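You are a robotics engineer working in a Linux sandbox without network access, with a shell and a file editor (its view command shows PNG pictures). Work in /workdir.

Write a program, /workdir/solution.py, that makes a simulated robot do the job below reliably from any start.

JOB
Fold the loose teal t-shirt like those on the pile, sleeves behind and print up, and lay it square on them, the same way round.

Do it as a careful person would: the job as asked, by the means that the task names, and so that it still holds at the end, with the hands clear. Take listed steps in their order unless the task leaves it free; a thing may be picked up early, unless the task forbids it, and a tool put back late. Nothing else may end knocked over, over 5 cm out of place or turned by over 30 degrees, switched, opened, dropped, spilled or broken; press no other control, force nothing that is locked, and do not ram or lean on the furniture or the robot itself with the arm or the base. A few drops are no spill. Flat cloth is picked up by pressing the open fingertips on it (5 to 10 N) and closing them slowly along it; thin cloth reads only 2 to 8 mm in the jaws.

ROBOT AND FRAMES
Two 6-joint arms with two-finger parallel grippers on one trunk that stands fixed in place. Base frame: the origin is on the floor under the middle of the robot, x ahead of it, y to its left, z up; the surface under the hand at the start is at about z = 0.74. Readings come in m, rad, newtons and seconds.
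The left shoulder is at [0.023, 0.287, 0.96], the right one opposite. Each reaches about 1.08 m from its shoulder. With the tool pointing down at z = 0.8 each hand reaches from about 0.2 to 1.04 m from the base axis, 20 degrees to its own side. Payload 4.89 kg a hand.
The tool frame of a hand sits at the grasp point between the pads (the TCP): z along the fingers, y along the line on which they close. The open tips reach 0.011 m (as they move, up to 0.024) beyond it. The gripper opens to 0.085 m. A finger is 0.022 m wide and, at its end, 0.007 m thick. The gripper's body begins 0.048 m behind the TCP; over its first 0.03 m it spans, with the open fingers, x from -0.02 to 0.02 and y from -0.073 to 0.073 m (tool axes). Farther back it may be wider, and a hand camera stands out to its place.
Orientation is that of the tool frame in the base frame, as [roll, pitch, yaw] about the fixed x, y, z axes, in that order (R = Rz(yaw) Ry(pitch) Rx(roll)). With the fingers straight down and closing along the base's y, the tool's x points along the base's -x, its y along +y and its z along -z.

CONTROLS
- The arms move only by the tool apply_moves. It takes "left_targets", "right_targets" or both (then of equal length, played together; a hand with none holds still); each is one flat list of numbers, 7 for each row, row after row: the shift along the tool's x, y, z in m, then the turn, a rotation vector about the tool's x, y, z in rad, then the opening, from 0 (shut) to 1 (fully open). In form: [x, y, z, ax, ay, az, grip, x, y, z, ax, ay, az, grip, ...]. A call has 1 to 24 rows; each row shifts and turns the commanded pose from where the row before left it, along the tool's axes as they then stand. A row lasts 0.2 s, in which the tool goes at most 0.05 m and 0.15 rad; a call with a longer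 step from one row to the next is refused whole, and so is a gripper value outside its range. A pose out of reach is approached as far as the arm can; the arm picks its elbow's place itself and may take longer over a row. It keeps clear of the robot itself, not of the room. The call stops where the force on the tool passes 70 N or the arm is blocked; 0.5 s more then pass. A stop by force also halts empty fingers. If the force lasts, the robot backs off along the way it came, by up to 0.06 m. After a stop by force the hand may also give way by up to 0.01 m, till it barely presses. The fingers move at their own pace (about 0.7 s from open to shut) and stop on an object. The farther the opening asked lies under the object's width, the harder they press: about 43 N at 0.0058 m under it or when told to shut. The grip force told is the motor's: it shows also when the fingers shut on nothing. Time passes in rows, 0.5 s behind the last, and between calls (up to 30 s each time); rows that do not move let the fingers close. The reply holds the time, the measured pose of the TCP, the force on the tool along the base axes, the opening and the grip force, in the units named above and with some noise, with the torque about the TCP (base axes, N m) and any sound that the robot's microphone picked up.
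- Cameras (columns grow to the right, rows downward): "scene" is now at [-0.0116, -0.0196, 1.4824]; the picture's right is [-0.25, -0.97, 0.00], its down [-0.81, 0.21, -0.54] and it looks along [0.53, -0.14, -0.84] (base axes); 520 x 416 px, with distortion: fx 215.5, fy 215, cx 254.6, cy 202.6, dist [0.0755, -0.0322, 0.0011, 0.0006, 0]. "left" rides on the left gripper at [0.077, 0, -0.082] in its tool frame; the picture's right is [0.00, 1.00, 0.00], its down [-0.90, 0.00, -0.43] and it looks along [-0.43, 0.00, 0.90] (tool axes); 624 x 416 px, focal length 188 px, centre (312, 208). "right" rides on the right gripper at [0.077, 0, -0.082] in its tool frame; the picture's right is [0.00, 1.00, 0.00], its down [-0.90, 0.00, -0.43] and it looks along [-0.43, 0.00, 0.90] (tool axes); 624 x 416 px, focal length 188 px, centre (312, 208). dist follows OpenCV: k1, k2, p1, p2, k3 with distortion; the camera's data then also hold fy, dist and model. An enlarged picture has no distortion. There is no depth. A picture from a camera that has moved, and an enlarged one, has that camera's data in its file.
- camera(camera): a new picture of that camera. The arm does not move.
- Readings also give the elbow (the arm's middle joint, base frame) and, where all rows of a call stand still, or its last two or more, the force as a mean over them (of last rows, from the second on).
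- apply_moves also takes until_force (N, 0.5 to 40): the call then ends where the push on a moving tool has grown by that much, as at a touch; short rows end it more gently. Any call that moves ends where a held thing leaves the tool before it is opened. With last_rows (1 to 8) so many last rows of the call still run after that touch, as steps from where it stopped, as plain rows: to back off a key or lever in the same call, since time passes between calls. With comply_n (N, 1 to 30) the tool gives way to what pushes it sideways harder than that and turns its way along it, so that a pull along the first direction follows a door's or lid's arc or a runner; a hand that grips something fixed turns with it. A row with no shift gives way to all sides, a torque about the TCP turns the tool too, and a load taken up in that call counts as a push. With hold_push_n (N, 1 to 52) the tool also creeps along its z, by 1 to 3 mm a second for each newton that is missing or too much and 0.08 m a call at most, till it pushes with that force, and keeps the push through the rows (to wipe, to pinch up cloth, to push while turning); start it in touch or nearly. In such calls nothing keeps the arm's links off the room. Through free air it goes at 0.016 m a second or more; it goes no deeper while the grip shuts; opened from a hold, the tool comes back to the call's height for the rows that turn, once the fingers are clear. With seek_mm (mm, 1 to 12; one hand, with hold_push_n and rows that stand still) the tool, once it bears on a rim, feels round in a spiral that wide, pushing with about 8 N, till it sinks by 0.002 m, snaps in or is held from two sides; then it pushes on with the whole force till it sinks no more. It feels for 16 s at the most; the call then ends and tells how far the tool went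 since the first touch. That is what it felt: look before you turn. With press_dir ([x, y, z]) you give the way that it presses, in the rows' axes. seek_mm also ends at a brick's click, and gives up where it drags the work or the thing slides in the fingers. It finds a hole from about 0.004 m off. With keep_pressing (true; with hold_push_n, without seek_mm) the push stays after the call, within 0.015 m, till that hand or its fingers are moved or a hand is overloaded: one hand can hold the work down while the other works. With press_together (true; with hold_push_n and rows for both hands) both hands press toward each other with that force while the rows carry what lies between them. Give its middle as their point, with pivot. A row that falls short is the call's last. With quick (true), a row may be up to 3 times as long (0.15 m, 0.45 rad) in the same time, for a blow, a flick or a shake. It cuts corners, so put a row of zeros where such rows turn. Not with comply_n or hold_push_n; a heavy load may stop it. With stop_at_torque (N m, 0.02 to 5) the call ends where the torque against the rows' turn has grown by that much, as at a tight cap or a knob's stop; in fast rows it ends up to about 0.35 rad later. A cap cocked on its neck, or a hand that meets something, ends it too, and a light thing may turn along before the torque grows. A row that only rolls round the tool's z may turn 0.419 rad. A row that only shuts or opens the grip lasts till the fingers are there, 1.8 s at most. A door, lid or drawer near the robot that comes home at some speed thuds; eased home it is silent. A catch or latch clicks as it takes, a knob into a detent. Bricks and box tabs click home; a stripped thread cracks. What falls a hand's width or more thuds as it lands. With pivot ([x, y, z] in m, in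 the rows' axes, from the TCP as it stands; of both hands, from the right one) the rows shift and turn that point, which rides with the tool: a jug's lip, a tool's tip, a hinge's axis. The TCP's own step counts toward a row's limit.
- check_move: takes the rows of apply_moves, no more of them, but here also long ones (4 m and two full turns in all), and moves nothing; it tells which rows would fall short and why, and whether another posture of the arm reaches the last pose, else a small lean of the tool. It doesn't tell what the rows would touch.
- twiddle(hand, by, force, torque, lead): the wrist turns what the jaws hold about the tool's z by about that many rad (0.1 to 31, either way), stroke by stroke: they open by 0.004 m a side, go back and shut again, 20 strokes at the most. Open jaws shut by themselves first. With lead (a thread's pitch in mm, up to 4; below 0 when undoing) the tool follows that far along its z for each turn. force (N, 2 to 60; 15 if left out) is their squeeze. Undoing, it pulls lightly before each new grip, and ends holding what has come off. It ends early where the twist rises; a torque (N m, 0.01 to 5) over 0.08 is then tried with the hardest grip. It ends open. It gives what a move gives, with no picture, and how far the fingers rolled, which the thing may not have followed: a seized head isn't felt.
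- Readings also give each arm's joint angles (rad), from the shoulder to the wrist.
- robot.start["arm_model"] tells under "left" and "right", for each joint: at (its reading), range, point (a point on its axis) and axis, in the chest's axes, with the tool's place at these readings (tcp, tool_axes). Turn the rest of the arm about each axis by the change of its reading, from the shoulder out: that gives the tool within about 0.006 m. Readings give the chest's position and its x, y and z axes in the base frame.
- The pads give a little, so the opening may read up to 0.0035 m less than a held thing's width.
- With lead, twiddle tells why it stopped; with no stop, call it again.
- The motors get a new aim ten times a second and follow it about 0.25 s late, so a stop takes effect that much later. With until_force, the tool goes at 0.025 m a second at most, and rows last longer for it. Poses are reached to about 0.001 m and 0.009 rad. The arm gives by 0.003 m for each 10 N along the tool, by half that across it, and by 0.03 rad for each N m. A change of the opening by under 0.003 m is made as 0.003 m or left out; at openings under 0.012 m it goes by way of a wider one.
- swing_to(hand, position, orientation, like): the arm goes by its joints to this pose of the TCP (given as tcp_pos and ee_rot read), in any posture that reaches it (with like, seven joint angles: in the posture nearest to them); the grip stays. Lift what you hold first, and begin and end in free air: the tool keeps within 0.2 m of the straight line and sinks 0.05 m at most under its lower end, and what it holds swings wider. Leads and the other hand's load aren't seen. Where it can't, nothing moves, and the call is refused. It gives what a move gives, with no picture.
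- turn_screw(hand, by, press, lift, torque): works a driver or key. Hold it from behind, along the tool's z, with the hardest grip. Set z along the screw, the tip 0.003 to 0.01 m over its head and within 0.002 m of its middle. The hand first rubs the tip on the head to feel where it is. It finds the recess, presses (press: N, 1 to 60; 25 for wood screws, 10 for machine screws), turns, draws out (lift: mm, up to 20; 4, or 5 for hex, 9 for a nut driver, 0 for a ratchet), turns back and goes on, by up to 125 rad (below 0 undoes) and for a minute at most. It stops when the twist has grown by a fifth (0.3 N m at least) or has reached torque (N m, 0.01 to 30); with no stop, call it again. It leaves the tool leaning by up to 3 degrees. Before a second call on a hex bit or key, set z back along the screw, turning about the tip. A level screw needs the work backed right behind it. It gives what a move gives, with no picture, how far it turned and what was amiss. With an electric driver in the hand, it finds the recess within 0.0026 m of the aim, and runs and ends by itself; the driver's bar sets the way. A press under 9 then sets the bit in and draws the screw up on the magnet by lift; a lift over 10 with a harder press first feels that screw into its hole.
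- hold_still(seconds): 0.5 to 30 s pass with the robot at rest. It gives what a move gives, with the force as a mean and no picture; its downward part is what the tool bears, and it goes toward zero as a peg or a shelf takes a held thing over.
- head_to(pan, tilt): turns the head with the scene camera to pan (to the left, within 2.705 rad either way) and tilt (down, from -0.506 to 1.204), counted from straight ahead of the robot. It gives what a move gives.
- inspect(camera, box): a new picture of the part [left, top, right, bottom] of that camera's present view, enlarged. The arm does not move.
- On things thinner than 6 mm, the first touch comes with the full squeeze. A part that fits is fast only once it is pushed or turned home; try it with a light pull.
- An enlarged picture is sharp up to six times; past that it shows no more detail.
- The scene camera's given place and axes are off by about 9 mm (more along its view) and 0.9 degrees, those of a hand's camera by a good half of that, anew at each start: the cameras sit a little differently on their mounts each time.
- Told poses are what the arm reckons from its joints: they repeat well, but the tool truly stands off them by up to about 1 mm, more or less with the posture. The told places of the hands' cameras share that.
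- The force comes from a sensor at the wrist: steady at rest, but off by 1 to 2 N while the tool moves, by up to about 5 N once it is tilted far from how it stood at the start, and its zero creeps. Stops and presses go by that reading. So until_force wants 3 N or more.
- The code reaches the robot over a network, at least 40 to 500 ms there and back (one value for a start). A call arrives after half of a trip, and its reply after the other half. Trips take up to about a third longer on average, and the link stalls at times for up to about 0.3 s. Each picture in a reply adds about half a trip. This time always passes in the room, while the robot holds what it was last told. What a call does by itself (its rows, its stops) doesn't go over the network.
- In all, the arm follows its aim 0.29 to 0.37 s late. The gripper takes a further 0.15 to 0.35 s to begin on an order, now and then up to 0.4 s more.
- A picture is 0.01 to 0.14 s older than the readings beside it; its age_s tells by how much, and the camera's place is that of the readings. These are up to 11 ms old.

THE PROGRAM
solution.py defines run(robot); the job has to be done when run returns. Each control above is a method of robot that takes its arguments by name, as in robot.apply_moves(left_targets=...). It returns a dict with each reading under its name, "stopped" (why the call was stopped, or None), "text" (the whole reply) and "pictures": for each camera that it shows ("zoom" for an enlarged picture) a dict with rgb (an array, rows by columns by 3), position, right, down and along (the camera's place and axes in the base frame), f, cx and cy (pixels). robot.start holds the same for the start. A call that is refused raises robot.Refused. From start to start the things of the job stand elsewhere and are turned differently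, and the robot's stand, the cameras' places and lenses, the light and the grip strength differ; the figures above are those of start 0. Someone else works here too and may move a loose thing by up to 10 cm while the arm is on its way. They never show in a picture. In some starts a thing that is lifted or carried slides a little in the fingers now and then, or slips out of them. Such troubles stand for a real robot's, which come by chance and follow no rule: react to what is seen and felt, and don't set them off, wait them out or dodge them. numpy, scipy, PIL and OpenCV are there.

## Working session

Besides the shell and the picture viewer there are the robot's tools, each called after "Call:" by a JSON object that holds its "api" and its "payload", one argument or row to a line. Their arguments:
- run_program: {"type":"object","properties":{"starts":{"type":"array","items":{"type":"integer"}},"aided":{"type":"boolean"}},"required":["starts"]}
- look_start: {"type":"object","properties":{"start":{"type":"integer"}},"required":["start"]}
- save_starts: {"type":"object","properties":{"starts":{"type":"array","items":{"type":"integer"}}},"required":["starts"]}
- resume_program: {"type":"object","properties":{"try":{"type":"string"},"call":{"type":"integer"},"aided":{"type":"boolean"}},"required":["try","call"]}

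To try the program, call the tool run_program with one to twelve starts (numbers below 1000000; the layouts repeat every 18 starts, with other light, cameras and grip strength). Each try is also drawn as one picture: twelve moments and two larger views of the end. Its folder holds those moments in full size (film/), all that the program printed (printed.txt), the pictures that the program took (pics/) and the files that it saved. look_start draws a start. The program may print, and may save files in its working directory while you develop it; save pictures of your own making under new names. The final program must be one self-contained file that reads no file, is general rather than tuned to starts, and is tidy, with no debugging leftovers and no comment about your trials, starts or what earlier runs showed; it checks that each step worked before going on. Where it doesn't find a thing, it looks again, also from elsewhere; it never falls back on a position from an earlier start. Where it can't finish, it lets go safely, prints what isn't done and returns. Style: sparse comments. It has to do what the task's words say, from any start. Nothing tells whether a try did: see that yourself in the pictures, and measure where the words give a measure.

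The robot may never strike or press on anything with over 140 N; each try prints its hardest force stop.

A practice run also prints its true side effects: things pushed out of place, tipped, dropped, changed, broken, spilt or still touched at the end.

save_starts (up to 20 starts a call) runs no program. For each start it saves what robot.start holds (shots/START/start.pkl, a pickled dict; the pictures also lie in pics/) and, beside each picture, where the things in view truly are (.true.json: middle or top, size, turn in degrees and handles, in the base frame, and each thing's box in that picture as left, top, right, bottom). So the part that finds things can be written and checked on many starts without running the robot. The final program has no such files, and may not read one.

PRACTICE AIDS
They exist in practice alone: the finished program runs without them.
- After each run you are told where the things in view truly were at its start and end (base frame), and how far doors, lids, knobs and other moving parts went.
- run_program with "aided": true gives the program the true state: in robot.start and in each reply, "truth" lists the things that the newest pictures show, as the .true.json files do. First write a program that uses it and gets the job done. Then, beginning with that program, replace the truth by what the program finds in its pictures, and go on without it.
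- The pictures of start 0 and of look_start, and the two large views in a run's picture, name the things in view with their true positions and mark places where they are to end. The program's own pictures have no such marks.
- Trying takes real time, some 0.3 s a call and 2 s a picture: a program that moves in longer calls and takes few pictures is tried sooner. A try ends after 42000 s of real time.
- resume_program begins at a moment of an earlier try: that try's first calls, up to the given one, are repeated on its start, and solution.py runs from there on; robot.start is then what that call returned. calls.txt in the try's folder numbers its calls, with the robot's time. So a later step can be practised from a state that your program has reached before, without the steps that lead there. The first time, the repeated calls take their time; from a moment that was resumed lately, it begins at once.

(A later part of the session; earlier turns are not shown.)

View /workdir/v/a.png

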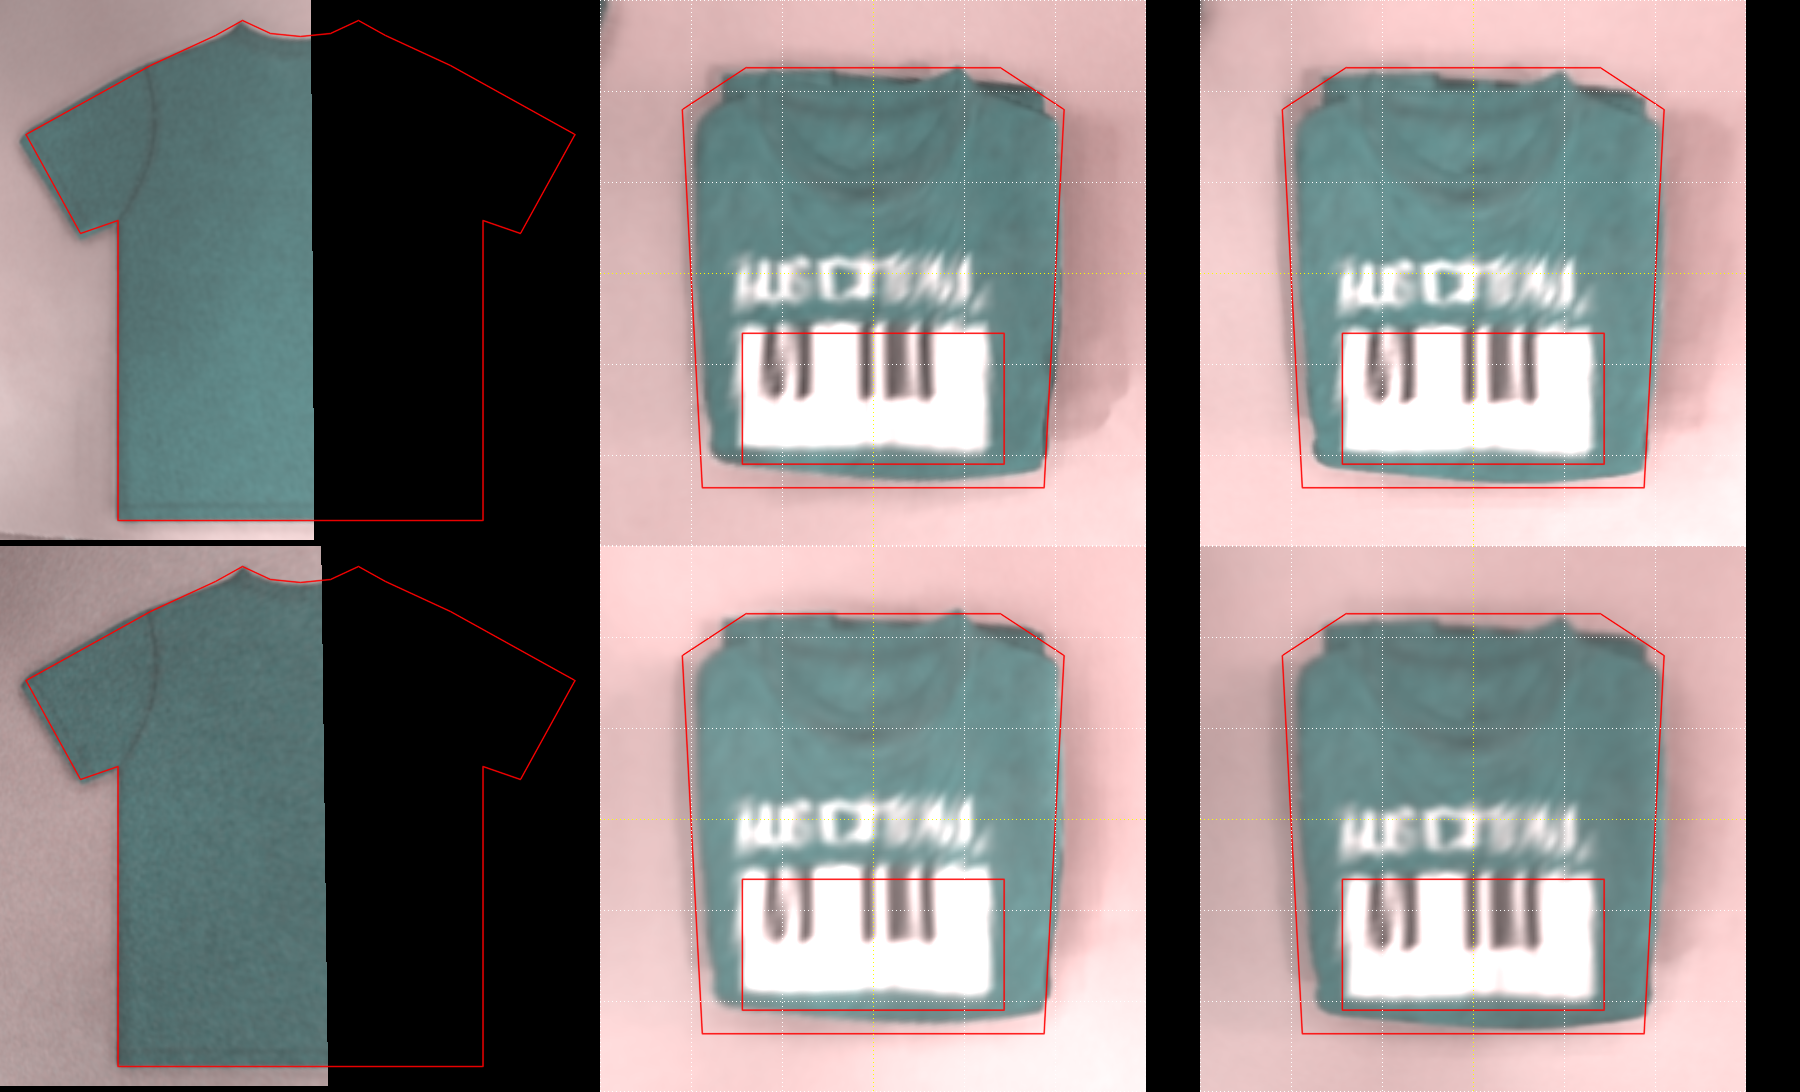

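```bash
cd /workdir; ls; echo; cat src/a_base.py; echo ------; cat src/c_eyes.py
```

```text
__pycache__
exp
kin.py
mock.py
pics
runs
shots
solution.py
src
start0
tools.py
v
vt1.py

"""Folds the loose t-shirt and lays it on the pile.

The shirt lies print down. Both sides are folded over its back, then the hem up to the collar. One hand turns the
packet round on the table; both take it by its fold, let it hang and lay it print up on the pile.
"""
import cv2
import numpy as np
from scipy.optimize import least_squares
from scipy.spatial.transform import Rotation as Rot

SIDE = {"left": 1, "right": -1}
Z = np.array([0.0, 0.0, 1.0])
DOWN = Rot.from_matrix([[-1, 0, 0], [0, 1, 0], [0, 0, -1]])
OPEN = 0.085

# Patterns in m: u runs toward the collar, v to the left; outlines go counter-clockwise, holes clockwise.
HALF_SHIRT = [(0, 0.1825), (0.3, 0.1825), (0.287, 0.22), (0.386, 0.2745), (0.455, 0.15), (0.485, 0.085), (0.5, 0.058),
              (0.487, 0.03), (0.484, 0)]
SHIRT = [np.array([(u, -v) for u, v in HALF_SHIRT] + HALF_SHIRT[-2::-1])]
PILE = [np.array([(-0.118, -0.094), (0.09, -0.105), (0.113, -0.07), (0.113, 0.07), (0.09, 0.105), (-0.118, 0.094)]),
        np.array([(-0.105, -0.072), (-0.105, 0.072), (-0.033, 0.072), (-0.033, -0.072)])]
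PILE_LENGTH = 0.244


class GiveUp(Exception):
    pass


class Frame:
    """A place and heading on the table; called with (u, v, z) it gives the point in the base frame."""

    def __init__(self, origin, angle):
        self.origin = np.array([origin[0], origin[1], 0.0])
        self.angle = angle
        self.U = np.array([np.cos(angle), np.sin(angle), 0.0])
        self.V = np.cross(Z, self.U)

    def __call__(self, u, v, z=0.0):
        return self.origin + np.multiply.outer(u, self.U) + np.multiply.outer(v, self.V) + z * Z

    def local(self, points):
        return (np.asarray(points) - self.origin) @ np.stack([self.U, self.V], 1)

    def moved(self, u, v, turn=0.0):
        return Frame(self(u, v), self.angle + turn)

    def tool(self, yaw=0.0, lean_u=0.0, lean_v=0.0):
        """Fingers down and closing along v at yaw 0; they lean toward +u and +v by the angles given."""
        return (Rot.from_rotvec(-self.V * lean_u) * Rot.from_rotvec(self.U * lean_v)
                * Rot.from_rotvec(Z * (self.angle + yaw)) * DOWN)
------


class View:
    """A picture with its camera, which is corrected by the mounting error in `mounts`."""

    def __init__(self, picture, name, mounts):
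        self.picture, self.name, self.mounts = picture, name, mounts
        self.axes = np.array([picture["right"], picture["down"], picture["along"]], float).T
        self.focal = np.array([picture["f"], picture.get("fy") or picture["f"]], float)
        self.centre = np.array([picture["cx"], picture["cy"]], float)
        self.dist = np.array(picture.get("dist") or [0] * 5, float)
        rgb = cv2.GaussianBlur(picture["rgb"].astype(np.float32), (0, 0), 0.7) + 1
        self.colours = np.dstack([rgb[..., 0], rgb[..., 1:].mean(-1)])
        if name in SIDE:
            self.colours[int(self.centre[1] + 0.075 * self.focal[1]):] = np.nan  # the fingers show below this row

    def camera(self):
        error = self.mounts[self.name]
        return self.picture["position"] + self.axes @ error[:3], self.axes @ Rot.from_rotvec(error[3:]).as_matrix()

    def rays(self, points):
        place, axes = self.camera()
        d = (points - place) @ axes
        return d / np.where(d[..., 2:] > 0.02, d[..., 2:], np.nan)

    def on_plane(self, rays, z):
        place, axes = self.camera()
        d = rays @ axes.T
        return place + d * (z - place[2]) / d[..., 2:]

    def sample(self, points):
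        """Red and blue-green at a grid of points; NaN where they aren't seen."""
        x, y, _ = np.moveaxis(self.rays(points), -1, 0)
        k1, k2, p1, p2, k3 = self.dist
        r2 = np.where(x * x + y * y < 4, x * x + y * y, np.nan)
        gain = 1 + r2 * (k1 + r2 * (k2 + r2 * k3))
        bent = np.dstack([x * gain + 2 * p1 * x * y + p2 * (r2 + 2 * x * x), y * gain + 2 * p2 * x * y + p1 * (r2 + 2 * y * y)])
        pixels = np.nan_to_num(bent * self.focal + self.centre - 0.5, nan=-9).astype(np.float32)
        return cv2.remap(self.colours, pixels, None, cv2.INTER_LINEAR, borderValue=(np.nan, np.nan))


def tealness(colours):
    return np.log(colours[..., 1] / colours[..., 0])


def paint(shape, us, vs):
    """The shape as a mask over the grid us x vs."""
    step = us[1] - us[0]
    polygons = [np.round((p[:, ::-1] - [vs[0], us[0]]) / step * 16).astype(np.int32) for p in shape]
    return cv2.fillPoly(np.zeros((len(us), len(vs)), np.uint8), polygons, 1, shift=4)


def grow(mask, cells):
    return cv2.dilate(mask, cv2.getStructuringElement(cv2.MORPH_ELLIPSE, (2 * cells + 1, 2 * cells + 1)))


def search(view, shape, z, near=None, span=0.15, turn=np.pi, avoid=None):
    """Where the shape stands out best as teal, near a frame or anywhere: its frame and the contrast."""
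    step = 0.006
    area = near or Frame((0.6, 0), 0)
    radius = np.hypot(*shape[0].T).max() + 0.03
    cells = np.arange(-int(radius / step), int(radius / step) + 1) * step
    us, vs = (np.arange(-reach - radius, reach + radius, step) for reach in ((span, span) if near else (0.5, 0.9)))
    points = area(*np.meshgrid(us, vs, indexing="ij"), z)
    teal = tealness(view.sample(points))
    if avoid is not None:
        teal[avoid(points)] = np.nan
    seen = np.isfinite(teal)
    if not seen.any():
        return None, 0.0
    teal = np.where(seen, np.clip(teal - np.percentile(teal[seen], 40), -0.05, 0.4) - 0.1, 0).astype(np.float32)
    best = (None, 0.0)
    for angle in np.arange(-turn, turn, 0.06):
        c, s = np.cos(angle), np.sin(angle)
        inside = paint([p @ [[c, s], [-s, c]] for p in shape], cells, cells)
        ring = grow(inside, 4) - inside
        score = cv2.matchTemplate(teal, (inside / inside.sum() - ring / ring.sum()).astype(np.float32), cv2.TM_CCORR)
        i, j = np.unravel_index(score.argmax(), score.shape)
        if score[i, j] > best[1]:
            best = area.moved(us[i] - cells[0], vs[j] - cells[0], angle), score[i, j]
    return best


def border(shape, spacing=0.008):
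    """Points along the shape's edges, with their outward normals."""
    points, normals = [], []
    for polygon in shape:
        for a, b in zip(polygon, np.roll(polygon, -1, 0)):
            length = np.linalg.norm(b - a)
            for t in np.arange(0.008, length - 0.007, spacing) / length:
                points.append(a + t * (b - a))
                normals.append(np.array([b[1] - a[1], a[0] - b[0]]) / length)
    return np.array(points), np.array(normals)


def edges(view, frame, points, normals, z, span):
    """How far along each normal the teal ends; NaN where no such edge shows within the span."""
    offsets = np.arange(-span - 0.008, span + 0.0085, 0.001)
    line = points[:, None] + offsets[:, None] * normals[:, None]
    colours = view.sample(frame(line[..., 0], line[..., 1], z))
    teal = tealness(colours)
    found = np.full(len(points), np.nan)
    for i in np.flatnonzero(np.isfinite(teal).all(1)):
        drop = np.correlate(teal[i], np.r_[np.ones(8), 0, -np.ones(8)] / 8, "valid")
        k = drop.argmax()
        inner, outer = colours[i, k:k + 3].mean(0), colours[i, k + 14:k + 17].mean(0)
        if tealness(inner) - tealness(outer) > 0.2 and 0 < k < len(drop) - 1 and outer.sum() > 0.7 * inner.sum():
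            share = colours[i, k:k + 17] @ [-outer[1], outer[0]] / (inner @ [-outer[1], outer[0]])
            found[i] = offsets[k] + 0.001 * (np.clip(share, -0.2, 1.2).sum() - 0.5)
    return found


def fit(views, shape, z, frame, spans=(0.02, 0.006), calibrate=False):
    """Moves the frame till the shape lies on the edges seen; gives it and the share of edges that agree.

    With `calibrate` the cameras' mounting errors are fitted as well."""
    points, normals = border(shape)
    mounts = views[0].mounts
    names = sorted({view.name for view in views}) if calibrate else []
    for span in spans:
        seen = []
        for view in views:
            offsets = edges(view, frame, points, normals, z, span)
            ok = np.isfinite(offsets)
            at = points[ok] + offsets[ok, None] * normals[ok]
            seen.append((view, view.rays(frame(at[:, 0], at[:, 1], z)), points[ok], normals[ok]))

        def misses(x):
            mounts.update(zip(names, x[3:].reshape(-1, 6)))
            guess = frame.moved(*x[:3])
            return np.concatenate([((guess.local(v.on_plane(r, z)) - p) * n).sum(1) for v, r, p, n in seen]
                                  + [x[:3] * 0.01, x[3:] * np.tile([0.15] * 3 + [0.1] * 3, len(names))])

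        x = np.concatenate([np.zeros(3)] + [mounts[name] for name in names])
        x = least_squares(misses, x, loss="soft_l1", f_scale=0.001, x_scale=0.01).x
        agree = (np.abs(misses(x)[:-len(x)]) < 0.005).sum()
        frame = frame.moved(*x[:3])
    in_view = sum(np.isfinite(v.sample(frame(points[:, :1], points[:, 1:], z))).all(-1).sum() for v in views)
    return frame, agree / max(in_view, 12)
```

```bash
cd /workdir; cat exp/lib2.py
```

```text
import time
import numpy as np
import cv2
from scipy.spatial.transform import Rotation as Rot

HANDS = ("left", "right")
SIDE = dict(left=1, right=-1)
DOWN = Rot.from_matrix([[-1, 0, 0], [0, 1, 0], [0, 0, -1]])
TABLE = 0.74
Z = np.array([0, 0, 1.0])
LOG = []


def log(*a):
    LOG.append(" ".join(str(x) for x in a))
    open("log.txt", "w").write("\n".join(LOG) + "\n")


def ext(w):
    return 0.011 + np.sqrt(0.0568 ** 2 - (w / 2 - 0.0054) ** 2) - 0.04304


def W(tip, R, w):
    return (np.array(tip) - R.apply([0, 0, ext(w)]), R, w / 0.085)


def links(h, pose):
    """spare reach and the capsules (a, b, radius) of an arm"""
    p, R, grip = pose
    s = SIDE[h]
    x, y, z = R.as_matrix().T
    base = np.array([0.06, 0.42 * s, 0.96])
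    c = p - 0.242 * z
    d = (c - base)[:2]
    r = np.hypot(*d)
    if r < 0.17:
        return -1.0, None
    ang = np.arctan2(d[1], d[0]) + s * np.arcsin(0.127 / r)
    f = np.array([np.cos(ang), np.sin(ang), 0])
    out = s * np.cross(Z, f)
    w = s * np.cross(z, out)
    w /= np.linalg.norm(w)
    p5 = c - 0.1 * w
    p4 = p5 + 0.127 * out
    e = p4 - base
    span = np.linalg.norm(e)
    rise = np.arctan2(e[2], e @ f) + np.arccos(np.clip((0.425 ** 2 + span ** 2 - 0.392 ** 2) / (0.85 * span), -1, 1))
    elbow = base + 0.425 * (f * np.cos(rise) + Z * np.sin(rise))
    k = y * (0.02 + grip * 0.034)
    return min(0.817 - span, span - 0.125, (3.0 - rise) * 0.1), [
        (base - 0.138 * out, elbow - 0.138 * out, 0.055), (elbow, p4, 0.04), (p4 + 0.02 * out, p5, 0.04), (p5 - 0.01 * w, c + 0.01 * w, 0.04),
        (c - 0.02 * z, p - 0.09 * z, 0.04), (p + 0.077 * x - 0.095 * z, p + 0.04 * x - 0.11 * z, 0.025), (p - 0.06 * z - k, p - 0.06 * z + k, 0.018)]


def clearance(A, B):
    a0, a1, ar = (np.array(x) for x in zip(*A))
    b0, b1, br = (np.array(x) for x in zip(*B))
    pts = a0[:, None, None] + np.linspace(0, 1, 10)[None, :, None, None] * (a1 - a0)[:, None, None] - b0
    e = b1 - b0
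    t = np.clip((pts * e).sum(-1) / (e * e).sum(-1), 0, 1)
    return (np.linalg.norm(pts - t[..., None] * e, axis=-1).min(1) - ar[:, None] - br).min()


def leans(F, tips, want=0.0, w=0.0):
    """the least leans (fu, fv) of both tools that keep the tips in reach and the arms apart"""
    cands = {}
    for h, s in SIDE.items():
        c = []
        for fu in np.radians(np.arange(-40, 61, 10)):
            for fv in np.radians(np.arange(0, 36, 7)):
                spare, caps = links(h, W(tips[h], F.tool(-s * np.pi / 2, fu, -s * fv), w))
                if caps:
                    c.append((abs(fu - want) + 1.5 * fv + 100 * max(0, 0.012 - spare), (fu, -s * fv), caps))
        cands[h] = sorted(c, key=lambda x: x[0])[:25]
    best = min(((l[0] + r[0] + 100 * max(0, 0.03 - clearance(l[2], r[2])), l[1], r[1]) for l in cands["left"] for r in cands["right"]))
    log("leans", round(best[0], 2), np.degrees(best[1:]).round().tolist())
    return dict(left=np.array(best[1]), right=np.array(best[2]))


def lean_out(h, tip, R):
    """rotation vector that leans the tool away from its shoulder till the tip is in reach"""
    d = np.r_[(tip - [0.06, 0.42 * SIDE[h], 0])[:2], 0]
    axis = np.cross(d / np.linalg.norm(d), Z)
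    for a in np.arange(0, 0.9, 0.03):
        if links(h, W(tip, Rot.from_rotvec(axis * a) * R, 0))[0] > 0.008:
            break
    return axis * a


class Frame:
    def __init__(s, o, a):
        s.o, s.a = np.array([o[0], o[1], 0.0]), a
        s.U = np.array([np.cos(a), np.sin(a), 0]); s.V = np.cross(Z, s.U)

    def __call__(s, u, v, z):
        return s.o + u * s.U + v * s.V + z * Z

    def uv(s, p):
        d = np.array(p, float)[:2] - s.o[:2]
        return np.array([d @ s.U[:2], d @ s.V[:2]])

    def tool(s, yaw=0.0, fu=0.0, fv=0.0):
        """fingers lean toward +u by fu and toward +v by fv"""
        return Rot.from_rotvec(-s.V * fu) * Rot.from_rotvec(s.U * fv) * Rot.from_rotvec([0, 0, s.a + yaw]) * DOWN


class Rig:
    def __init__(s, robot):
        s.robot = robot
        s.last = robot.start
        s.cmd = {h: (s.pos(h), s.rot(h), min(1.0, s.width(h) / 0.085)) for h in HANDS}
        s.t0 = time.time()
        s.n = 0

    def pos(s, h):
        return np.array(s.last[h + "_tcp_pos"])

    def rot(s, h):
        return Rot.from_euler("xyz", s.last[h + "_ee_rot"])

    def width(s, h):
        return s.last[h + "_gripper_width"]

    def force(s, h):
        return np.array(s.last[h + "_ft_force"])

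    def show(s, tag):
        l = s.last
        log(f"[{tag}] call={s.n} t={l['time_s']} real={time.time()-s.t0:.0f} stop={l.get('stopped')}")
        for h in HANDS:
            log("   ", h, l[h + "_tcp_pos"], "err", ((s.pos(h) - s.cmd[h][0]) * 1000).round(1).tolist(), round((s.rot(h).inv() * s.cmd[h][1]).magnitude(), 3), "F", l[h + "_ft_force"], "w", l[h + "_gripper_width"], l[h + "_gripper_force"])

    def move(s, step=0.048, turn=0.145, kw={}, **paths):
        paths = {h: (p if isinstance(p, list) else [p]) for h, p in paths.items()}
        cur = {h: s.cmd[h] for h in paths}
        poses = []
        for k in range(len(next(iter(paths.values())))):
            nxt = {h: tuple(c if x is None else x for c, x in zip(cur[h], paths[h][k])) for h in paths}
            n = max(max(1, int(np.ceil(np.linalg.norm(nxt[h][0] - cur[h][0]) / step)), int(np.ceil((cur[h][1].inv() * nxt[h][1]).magnitude() / turn))) for h in paths)
            for f in np.arange(1, n + 1) / n:
                poses.append({h: (cur[h][0] + f * (nxt[h][0] - cur[h][0]), cur[h][1] * Rot.from_rotvec(f * (cur[h][1].inv() * nxt[h][1]).as_rotvec()), cur[h][2] + f * (nxt[h][2] - cur[h][2])) for h in paths})
            cur = nxt
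        for i in range(0, len(poses), 24):
            args = {}
            for h in paths:
                rows, (p, R, g) = [], s.cmd[h]
                for q in poses[i:i + 24]:
                    rows += [*R.inv().apply(q[h][0] - p), *(R.inv() * q[h][1]).as_rotvec(), np.clip(q[h][2], 0, 1)]
                    p, R, g = q[h]
                args[h + "_targets"] = [float(x) for x in rows]
                s.cmd[h] = (p, R, g)
            s.last = s.robot.apply_moves(**args, **kw); s.n += 1
            off = False
            for h in paths:
                if s.last["stopped"] or kw or np.linalg.norm(s.pos(h) - s.cmd[h][0]) > 0.012 or (s.rot(h).inv() * s.cmd[h][1]).magnitude() > 0.06:
                    if not kw:
                        s.show("OFF " + h); log(s.last.get("text", "")[:400])
                    off = True
            if off:
                for h in paths:
                    s.cmd[h] = (s.pos(h), s.rot(h), s.cmd[h][2])
                if s.last["stopped"]:
                    break
        return s.last

    def cam(s, c):
        r = s.robot.camera(camera=c); s.n += 1
        s.truth = r.get("truth")
        return r["pictures"][c]

    def zoom(s, c, box):
        r = s.robot.inspect(camera=c, box=[int(x) for x in box]); s.n += 1
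        s.truth = r.get("truth")
        return r["pictures"]["zoom"]

    def look_at(s, p, r=0.2):
        c = s.robot.start["pictures"]["scene"]
        d = np.array(p) - c["position"]; z = d @ c["along"]
        x, y, k = c["cx"] + c["f"] * (d @ c["right"]) / z, c["cy"] + c["f"] * (d @ c["down"]) / z, c["f"] * r / z
        return s.zoom("scene", [max(0, x - 1.25 * k), max(0, y - k), min(519, x + 1.25 * k), min(415, y + k)])

    def state(s, F, tag):
        t = [x for x in s.truth or [] if "own_corners" in x]
        if not t:
            log("TRUTH", tag, None); return None
        t = t[0]
        f = lambda p: [*F.uv(p).round(3).tolist(), round(p[2] - TABLE, 3)]
        log("TRUTH", tag, "centre", f(t["centre"]), "top", round(t["top_z"] - TABLE, 3), "neck", f(t["neck"]), "\n    corners", [f(p) for p in t["corners"]], "\n    own", [f(p) for p in t["own_corners"]], {k: v for k, v in t.items() if k not in ("name", "centre", "corners", "top_z", "own_corners", "neck", "box")})
        return t


def shirt_frame(truth):
    t = [x for x in truth if "own_corners" in x][0]
    oc = np.array(t["own_corners"]); hem = (oc[0] + oc[1])[:2] / 2
    d = np.array(t["neck"][:2]) - hem
    return Frame(hem, np.arctan2(d[1], d[0]))


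def pile_frame(truth):
    pile = max([t for t in truth if "size" in t], key=lambda t: t["centre"][2])
    return Frame(pile["centre"], np.radians(pile["yaw"] + 90))


def pinch(g, spots, n=8, peek=False):
    """spots: hand -> (inner finger place, outward unit, rotation, opening)"""
    g.move(**{h: [W(p + o * w0 / 2 + Z * dz, R, w0) for dz in (0.1, 0.035, 0.015, 0.007, 0.003, 0)] for h, (p, o, R, w0) in spots.items()})
    g.show("pressed")
    g.move(**{h: [W(p + o * w / 2, R, w) for w in [*np.linspace(w0, 0, n + 1)[1:], 0]] for h, (p, o, R, w0) in spots.items()})
    g.show("pinched")
    if peek:
        g.zoom("right", [212, 200, 412, 333])


def fold(g, spots, reach, end_z, sweep, high=0.85, n=12, w_open=0.025):
    paths, out = {}, {}
    for h, (p, o, R, w0) in spots.items():
        paths[h] = []
        lean = lean_out(h, np.r_[p[:2], TABLE + 0.09] - o * (2 * reach[h] + sweep[h]), R)
        for f in np.arange(1, n + 1) / n:
            tip = np.r_[p[:2], TABLE + 0.002] + o * reach[h] * (np.cos(np.pi * f) - 1) + Z * (reach[h] * high * np.sin(np.pi * f) + (end_z[h] - 0.002) * f)
            R1 = Rot.from_rotvec(lean * min(1, 1.3 * f)) * R
            paths[h].append(W(tip, R1, 0))
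        out[h] = [W(tip, R1, w_open)] * 3 + [W(tip - o * sweep[h] * f, R1, w_open) for f in (.25, .5, .75, 1)] + [W(tip - o * sweep[h] + Z * 0.09, R1, w_open)]
    g.move(**paths); g.show("over")
    g.move(**out)


def overview(g, S, u=0.25, tag=None, gap=0.17, z=0.98):
    g.move(**{h: (S(u, s * gap, z), S.tool(-s * np.pi / 2), 1.0) for h, s in SIDE.items()})
    if tag:
        g.cam("left"); g.cam("right"); g.look_at(S(u, 0, TABLE), 0.26)
        return g.state(S, tag)


def side_folds(g, S):
    for s, far, near in ((1, "left", "right"), (-1, "right", "left")):
        overview(g, S)
        z = TABLE + 0.0003
        spots = {far: (S(0.368, s * 0.243, z), s * S.V, S.tool(), 0.033), near: (S(0.04, s * 0.153, z), s * S.V, S.tool(), 0.037)}
        g.move(**{far: (S(0.37, s * 0.2, 0.95), S.tool(), 0.4), near: (S(0.04, -s * 0.08, 0.95), S.tool(), 0.4)})
        pinch(g, spots)
        fold(g, spots, {far: 0.243 - 0.12, near: 0.153 - 0.111}, {far: 0.011 if s == 1 else 0.015, near: 0.010}, {far: 0.05, near: 0.04})
        g.move(**{far: (S(0.37, s * 0.14, 0.93), None, None), near: (S(0.08, -s * 0.12, 0.93), None, None)})
```

```bash
cd /workdir; cat exp/e4.py; echo -------; cat tools.py; echo ------; cat vt1.py
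```

```text
LAYOUT = {0.651: 0, 0.57: 1, 0.591: 2, 0.518: 3, 0.599: 4, 0.606: 5, 0.549: 6, 0.627: 7, 0.584: 8, 0.577: 9, 0.521: 10, 0.548: 11, 0.583: 12, 0.601: 13, 0.508: 14, 0.642: 15, 0.624: 16, 0.554: 17}
#        hem: depth, z, end_z, sweep | twist force | grip | release
VAR = {2: ((0.033, 0.0015, 0.016, 0.05), 3, ("tilt", 0.035), "sweep"),
       4: ((0.033, 0.0005, 0.013, 0.05), 6, ("tilt", 0.025), "back"),
       7: ((0.024, 0.0015, 0.016, 0.04), 10, ("flat", 0.035), "sweep"),
       10: ((0.024, 0.0005, 0.013, 0.04), 3, ("scoop", 0.03), "back"),
       9: ((0.042, 0.0010, 0.016, 0.06), 6, ("scoop", 0.045), "back"),
       12: ((0.033, 0.0010, 0.020, 0.05), 2, ("flat", 0.025), "up"),
       13: ((0.033, 0.0010, 0.016, 0.0), 6, ("tilt", 0.045), "sweep"),
       16: ((0.024, 0.0010, 0.016, 0.0), 4, ("tilt", 0.035), "up"),
       17: ((0.033, 0.0010, 0.011, 0.05), 0, ("tilt", 0.035), "sweep"),
       11: ((0.028, 0.0010, 0.014, 0.05), 0, ("scoop", 0.035), "back")}


def run(robot):
    g = Rig(robot)
    S, P = shirt_frame(robot.start["truth"]), pile_frame(robot.start["truth"])
    (depth, dz, end_z, sweep), push, (grip, bite), release = var = VAR[LAYOUT[robot.start["truth"][0]["centre"][0]]]
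    log("VARIANT", var)
    side_folds(g, S)
    t = overview(g, S, tag="strip")
    v0 = S.uv(t["neck"])[1]
    both = lambda x: dict(left=x, right=x)
    spots = {h: (S(depth, v0 + s * 0.086, TABLE + dz), -S.U, S.tool(-s * np.pi / 2), depth + 0.009) for h, s in SIDE.items()}
    pinch(g, spots, peek=True)
    fold(g, spots, both(0.238 - depth), both(end_z), both(sweep), n=16)
    t = overview(g, S, 0.36, "packet")
    uv = np.array([S.uv(p) for p in t["corners"]])
    uf = np.sort(uv[:, 0])[:2].mean()
    un = S.uv(t["neck"])[0] + 0.016
    L = un - uf
    log("length", L)
    uc = (uf + un) / 2
    if push:
        g.move(right=[W(S(uc, v0, TABLE + z), S.tool(np.pi / 2), 0.085) for z in (0.1, 0.04, 0.018)], left=[(S(0.25, 0.3, 0.95), None, None)] * 3)
        g.move(right=[W(S(uc, v0, TABLE + 0.018), S.tool(np.pi / 2), 0.085)], kw=dict(hold_push_n=push)); g.show("touch")
        z = g.pos("right")[2]
        log("tip height", z - ext(0.085) - TABLE)
        g.move(right=[(S(uc + (0.22 - uc) * f, v0, z), S.tool(np.pi / 2 - np.pi * f), 1.0) for f in np.arange(1, 25) / 24], kw=dict(hold_push_n=push)); g.show("twisted")
        g.cam("right")
        g.move(right=[(g.pos("right") + Z * 0.08, None, None), (S(0.22, -0.1, 0.93), S.tool(), None)])
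        t = overview(g, S, 0.22, "twisted")
        uv = np.array([S.uv(p) for p in t["corners"]])
        k = np.argsort(uv[:, 0])[2:]
        way = -1
    else:
        k = np.argsort(uv[:, 0])[:2]
        way = 1
    a, b = sorted(uv[k], key=lambda p: -p[1])
    ang = np.clip(-np.arctan2(a[0] - b[0], a[1] - b[1]), -0.4, 0.4)
    F = Frame(S(*(a + b) / 2, 0), S.a + ang)
    log("fold end", a, b, ang)
    half = 0.083
    thick = 0.007

    def jaw(h, u_out, w, th, z=0.0):
        """outer finger's tip on the table at u_out (inward positive)"""
        s = SIDE[h]
        R = F.tool(-s * np.pi / 2, way * th)
        inward = way * F.U * np.cos(th) + Z * np.sin(th)
        return W(F(way * u_out, s * half, TABLE + z + 0.007 * np.sin(th)) + inward * w / 2, R, w)

    if grip == "flat":
        w0 = bite + 0.012
        g.move(**{h: [jaw(h, -0.012, w0, 0, z) for z in (0.1, 0.04, 0.02, 0.01, 0.006, 0.004)] for h in HANDS}); g.show("pressed")
        g.zoom("right", [182, 180, 442, 353])
        g.move(**{h: [jaw(h, bite - w, w, 0, 0.004) for w in [*np.linspace(w0, 0, 9)[1:], 0]] for h in HANDS})
        th = 0
    elif grip == "tilt":
        w0 = bite + 0.012
        tilt = lambda w: np.arcsin(0.005 / max(w + 0.007, 0.018))
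        g.move(**{h: [jaw(h, -0.012, w0, tilt(w0), z) for z in (0.1, 0.04, 0.02, 0.008, 0.003, -0.0005)] for h in HANDS}); g.show("pressed")
        g.zoom("right", [182, 180, 442, 353])
        g.move(**{h: [jaw(h, bite - w * np.cos(tilt(w)), w, tilt(w), -0.0005) for w in [*np.linspace(w0, 0, 9)[1:], 0]] for h in HANDS})
        th = tilt(0)
    else:
        th = np.radians(40); w0 = 0.04
        g.move(**{h: [jaw(h, -0.015, w0, th, z) for z in (0.1, 0.04, 0.02, 0.008, 0.003, -0.0005)] + [jaw(h, u, w0, th, -0.0005) for u in (-0.005, 0.005, 0.012)] for h in HANDS}); g.show("pressed")
        g.zoom("right", [182, 180, 442, 353])
        g.move(**{h: [jaw(h, 0.012 + (bite - 0.012) * (1 - w / w0), w, th, -0.0005) for w in [*np.linspace(w0, 0, 9)[1:], 0]] for h in HANDS})
    g.show("gripped")
    g.zoom("right", [182, 180, 442, 353]); g.look_at(F(way * 0.1, 0, TABLE)); g.state(F, "gripped")
    hang = L - bite + 0.005

    def pair(F, u, z, lean, w=0.0):
        return {h: W(F(u, s * half, z), F.tool(-s * np.pi / 2, *lean[h]), w) for h, s in SIDE.items()}

    def play(seq, **kw):
        g.move(**{h: [q[h] for q in seq] for h in HANDS}, **kw)

    tips = lambda F, u, z: {h: F(u, s * half, z) for h, s in SIDE.items()}
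    mix = lambda a, b, f: {h: a[h] + (b[h] - a[h]) * f for h in HANDS}
    top = 0.802 + hang + 0.03
    u1 = way * (bite + 0.85 * hang)
    l0 = {h: np.array([way * th, 0]) for h in HANDS}
    l1 = leans(F, tips(F, u1, top))
    seq = []
    for f in np.arange(1, 11) / 10:
        an = f * np.pi / 2
        seq.append(pair(F, way * (bite + 0.85 * hang * (1 - np.cos(an))), TABLE + 0.004 + hang * np.sin(an) + 0.015 * f, mix(l0, l1, f)))
    seq += [pair(F, u1, TABLE + hang + 0.05, l1), pair(F, u1, top, l1)]
    play(seq); g.show("lifted")
    g.cam("left"); g.look_at(F(u1, 0, top - 0.12)); g.state(F, "hang")
    u0, ue, ze = -way * (0.122 + 0.025), way * (0.125 - bite), 0.802 + 0.014
    z0 = 0.802 + hang + 0.01
    o0, o1 = F(u1, 0, 0), P(u0, 0, 0)
    l2 = leans(P, tips(P, u0, top), 0.3 if way < 0 else 0)
    l3 = leans(P, tips(P, ue + way * 0.05, ze + 0.03), -way * np.radians(35) if release == "back" else 0, 0.03)
    seq = []
    for f in 0.5 - 0.5 * np.cos(np.linspace(0, np.pi, 17)[1:]):
        seq.append(pair(Frame(o0 + (o1 - o0) * f, F.a + (P.a - F.a) * f), 0, top, mix(l1, l2, f)))
    play(seq + [seq[-1]] * 2); g.show("carried")
    g.cam("right"); g.look_at(P(0, 0, 0.9)); g.state(P, "carried")
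    seq = []
    for f in np.arange(0, 15) / 14:
        seq.append(pair(P, u0 + (ue - u0) * f, z0 + (ze - z0) * f + 0.025 * np.sin(np.pi * f), mix(l2, l3, f)))
    play(seq); g.show("laid")
    g.cam("left"); g.look_at(P(0, 0, 0.81)); g.state(P, "laid")
    last = lambda du, dz, w: pair(P, ue + way * du, ze + dz, l3, w)
    if release == "sweep":
        play([last(0.007, 0, 0.03)] * 3 + [last(0.007 + d, 0, 0.03) for d in (0.012, 0.024, 0.036, 0.05)] + [last(0.05, 0.07, 0.03)])
    elif release == "back":
        play([last(0, 0.003, 0.03)] * 3 + [last(d, 0.003 + d * 0.4, 0.03) for d in (0.012, 0.024, 0.036, 0.05)] + [last(0.05, 0.07, 0.03)])
    else:
        play([last(0, 0, 0.03)] * 3 + [last(0, d, 0.03) for d in (0.012, 0.024, 0.05, 0.07)])
    g.move(left=[(P(-0.05, 0.22, 0.92), None, 1.0), (P(-0.05, 0.32, 0.95), P.tool(-np.pi / 2), None)], right=[(P(-0.05, -0.085, 0.95), None, 1.0), (P(0.0, -0.0, 1.0), P.tool(np.pi / 2), None)]); g.show("end")
    g.cam("left"); g.cam("right"); g.look_at(P(0, 0, 0.81), 0.16); g.state(P, "end")
-------
import numpy as np, cv2, json, pickle, glob, os
def project(pic, P):
    d = np.asarray(P, float) - np.asarray(pic['position'])
    z = d @ np.asarray(pic['along'])
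    z = np.where(z > 1e-3, z, np.nan)
    x = d @ np.asarray(pic['right']) / z
    y = d @ np.asarray(pic['down']) / z
    if pic.get('dist') is not None:
        k1,k2,p1,p2,k3 = pic['dist']
        r2 = x*x+y*y
        g = 1+k1*r2+k2*r2**2+k3*r2**3
        x, y = x*g+2*p1*x*y+p2*(r2+2*x*x), y*g+p1*(r2+2*y*y)+2*p2*x*y
        x = np.where(r2<3.0, x, np.nan)
    return np.stack([pic['cx']+pic['f']*x, pic['cy']+pic.get('fy',pic['f'])*y], -1)
def ortho(pic, centre, ang, half, z, res=0.001):
    n0, n1 = int(2*half[0]/res), int(2*half[1]/res)
    u = half[0]-(np.arange(n0)+.5)*res; v = half[1]-(np.arange(n1)+.5)*res
    U,V = np.meshgrid(u,v,indexing='ij')
    c,s = np.cos(ang), np.sin(ang)
    P = np.stack([centre[0]+c*U-s*V, centre[1]+s*U+c*V, np.full_like(U,z)],-1)
    m = np.nan_to_num(project(pic,P), nan=-10).astype(np.float32)
    return cv2.remap(pic['rgb'], m[...,0]-.5, m[...,1]-.5, cv2.INTER_CUBIC)
def load(path):
    p = json.load(open(path.replace('.png','.json')))
    p['rgb'] = cv2.imread(path)[...,::-1].copy()
    return p
def save(path, rgb): cv2.imwrite(path, np.ascontiguousarray(rgb[...,::-1]))
def grid(im, half, res=0.001, step=0.05):
    im = im.copy()
    for k in range(-20,21):
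        r = int(round((half[0]-k*step)/res)); c = int(round((half[1]-k*step)/res))
        col = (255,255,0) if k==0 else (255,255,255)
        if 0<=r<im.shape[0]: im[r,::4]=col
        if 0<=c<im.shape[1]: im[::4,c]=col
    return im
def montage(ims, cols, w=None):
    h = max(i.shape[0] for i in ims); ww = max(i.shape[1] for i in ims)
    rows = -(-len(ims)//cols)
    out = np.zeros((rows*h, cols*ww,3),np.uint8)
    for k,i in enumerate(ims):
        out[k//cols*h:k//cols*h+i.shape[0], k%cols*ww:k%cols*ww+i.shape[1]] = i
    if w and out.shape[1]>w: out = cv2.resize(out,None,fx=w/out.shape[1],fy=w/out.shape[1],interpolation=cv2.INTER_AREA)
    return out
def bright(im, k=1.5): return np.clip(im.astype(float)*k,0,255).astype(np.uint8)
def sheet(run, names=None, cols=3, out='v/a.png', w=1872, k=1.4):
    fs = sorted(glob.glob(f'runs/{run}/pics/*.png'))
    if names is not None: fs = [f for f in fs if any(n in os.path.basename(f) for n in names)]
    ims=[]
    for f in fs:
        im = bright(load(f)['rgb'],k)
        s = min(624/im.shape[1], 416/im.shape[0])
        im = cv2.resize(im,None,fx=s,fy=s,interpolation=cv2.INTER_AREA)
        cv2.putText(im, os.path.basename(f)[:-4], (5,18), 0, .6, (255,255,0), 2); ims.append(im)
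    save(out, montage(ims, cols, w))
def frame(s):
    t=json.load(open(f'shots/{s%18}/pics/000_scene.true.json'))['things'][0]
    oc=np.array(t['own_corners']); hem=(oc[0]+oc[1])/2; nk=np.array(t['neck'])
    a=np.arctan2(*(nk-hem)[[1,0]])
    return hem[:2], a
def label(im,t):
    im=np.ascontiguousarray(im); cv2.putText(im,str(t),(5,20),0,.7,(255,255,0),2); return im
def pileframe(s):
    t=json.load(open(f'shots/{s%18}/pics/000_scene.true.json'))['things'][1]
    return np.array(t['centre'][:2]), np.radians(t['yaw']+90)
def pics(run): return {os.path.basename(f)[:-4]:f for f in sorted(glob.glob(f'runs/{run}/pics/*.png'))}
def two(run,l,r,centre,a,half,z=.75,res=.001):
    P=pics(run); L=ortho(load(P[l]),centre,a,half,z,res); R=ortho(load(P[r]),centre,a,half,z,res)
    n=L.shape[1]//2; R=np.clip(R*(L[:,n-20:n+20].mean((0,1))/R[:,n-20:n+20].mean((0,1))),0,255).astype(np.uint8)
    return np.hstack([L[:,:n],R[:,n:]])
def nth(run,kind,k): return [n for n in pics(run) if n.endswith(kind)][k]
------
import time,sys
from tools import *
exec(open('src/a_base.py').read()+open('src/c_eyes.py').read())
def truth(s):
    t=json.load(open(f'shots/{s%18}/pics/000_scene.true.json'))['things']
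    oc=np.array(t[0]['own_corners'])[:,:2]; T=np.array([(0,-.1825),(0,.1825),(.386,.2745),(.386,-.2745)])
    A,B=T-T.mean(0),oc-oc.mean(0); a=np.arctan2((A[:,0]*B[:,1]-A[:,1]*B[:,0]).sum(),(A*B).sum())
    return Frame(oc.mean(0)-.193*np.array([np.cos(a),np.sin(a)]),a),Frame(t[1]['centre'],np.radians(t[1]['yaw']+90))
def err(F,T,u=0): return np.r_[(T.local(F(u,0))-[u,0])*1000,np.degrees((F.angle-T.angle+np.pi)%(2*np.pi)-np.pi)].round(1)
def calib(s,use=(1,2,4)):
    run=f'007_start{s}'; P=pics(run); M={c:np.zeros(6) for c in('left','right','scene')}
    V=lambda c,k:View(load(P[nth(run,c,k)]),c,M)
    S,sc=search(V('scene',0),SHIRT,.742)
    views=[V(c,k) for c in('left','right') for k in use]+[V('scene',1)]
    S,q=fit(views,SHIRT,.742,S,(.03,.012,.005),True)
    return S,q,M,V
if __name__=='__main__':
    np.set_printoptions(suppress=True,linewidth=200)
    ims=[]
    for s in [18,20,21,23,24,25,26,28,29,30,32,33]:
        t0=time.time(); S,q,M,V=calib(s); TS,TP=truth(s)
        print(s,err(S,TS,.25),round(q,2),(M['left']*1000).round(1),(M['right']*1000).round(1),(M['scene']*1000).round(),round(time.time()-t0,1))
        def om(v,F,u0,u1,hv,z,res):
            us,vs=np.arange(u1,u0,-res),np.arange(hv,-hv,-res); c=np.nan_to_num(v.sample(F(*np.meshgrid(us,vs,indexing='ij'),z)))
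            return np.clip(np.dstack([c[...,0],c[...,1],c[...,1]])*1.4,0,255).astype(np.uint8)
        def draw(im,shape,u1,hv,res):
            for p in shape: cv2.polylines(im,[np.round(np.c_[hv-p[:,1],u1-p[:,0]]/res*16).astype(np.int32)],True,(255,0,0),1,cv2.LINE_AA,4)
            return im
        if s in(18,24):
            ims.append(draw(om(V('left',4),S,-.02,.52,.3,.742,.001),SHIRT,.52,.3,.001))
            for k in(5,6): ims.append(grid(draw(om(V('right',k),TP,-.15,.15,.15,.801,.00055),PILE,.15,.15,.00055),(.15,.15),.00055))
    save('v/a.png',montage(ims,3))
```

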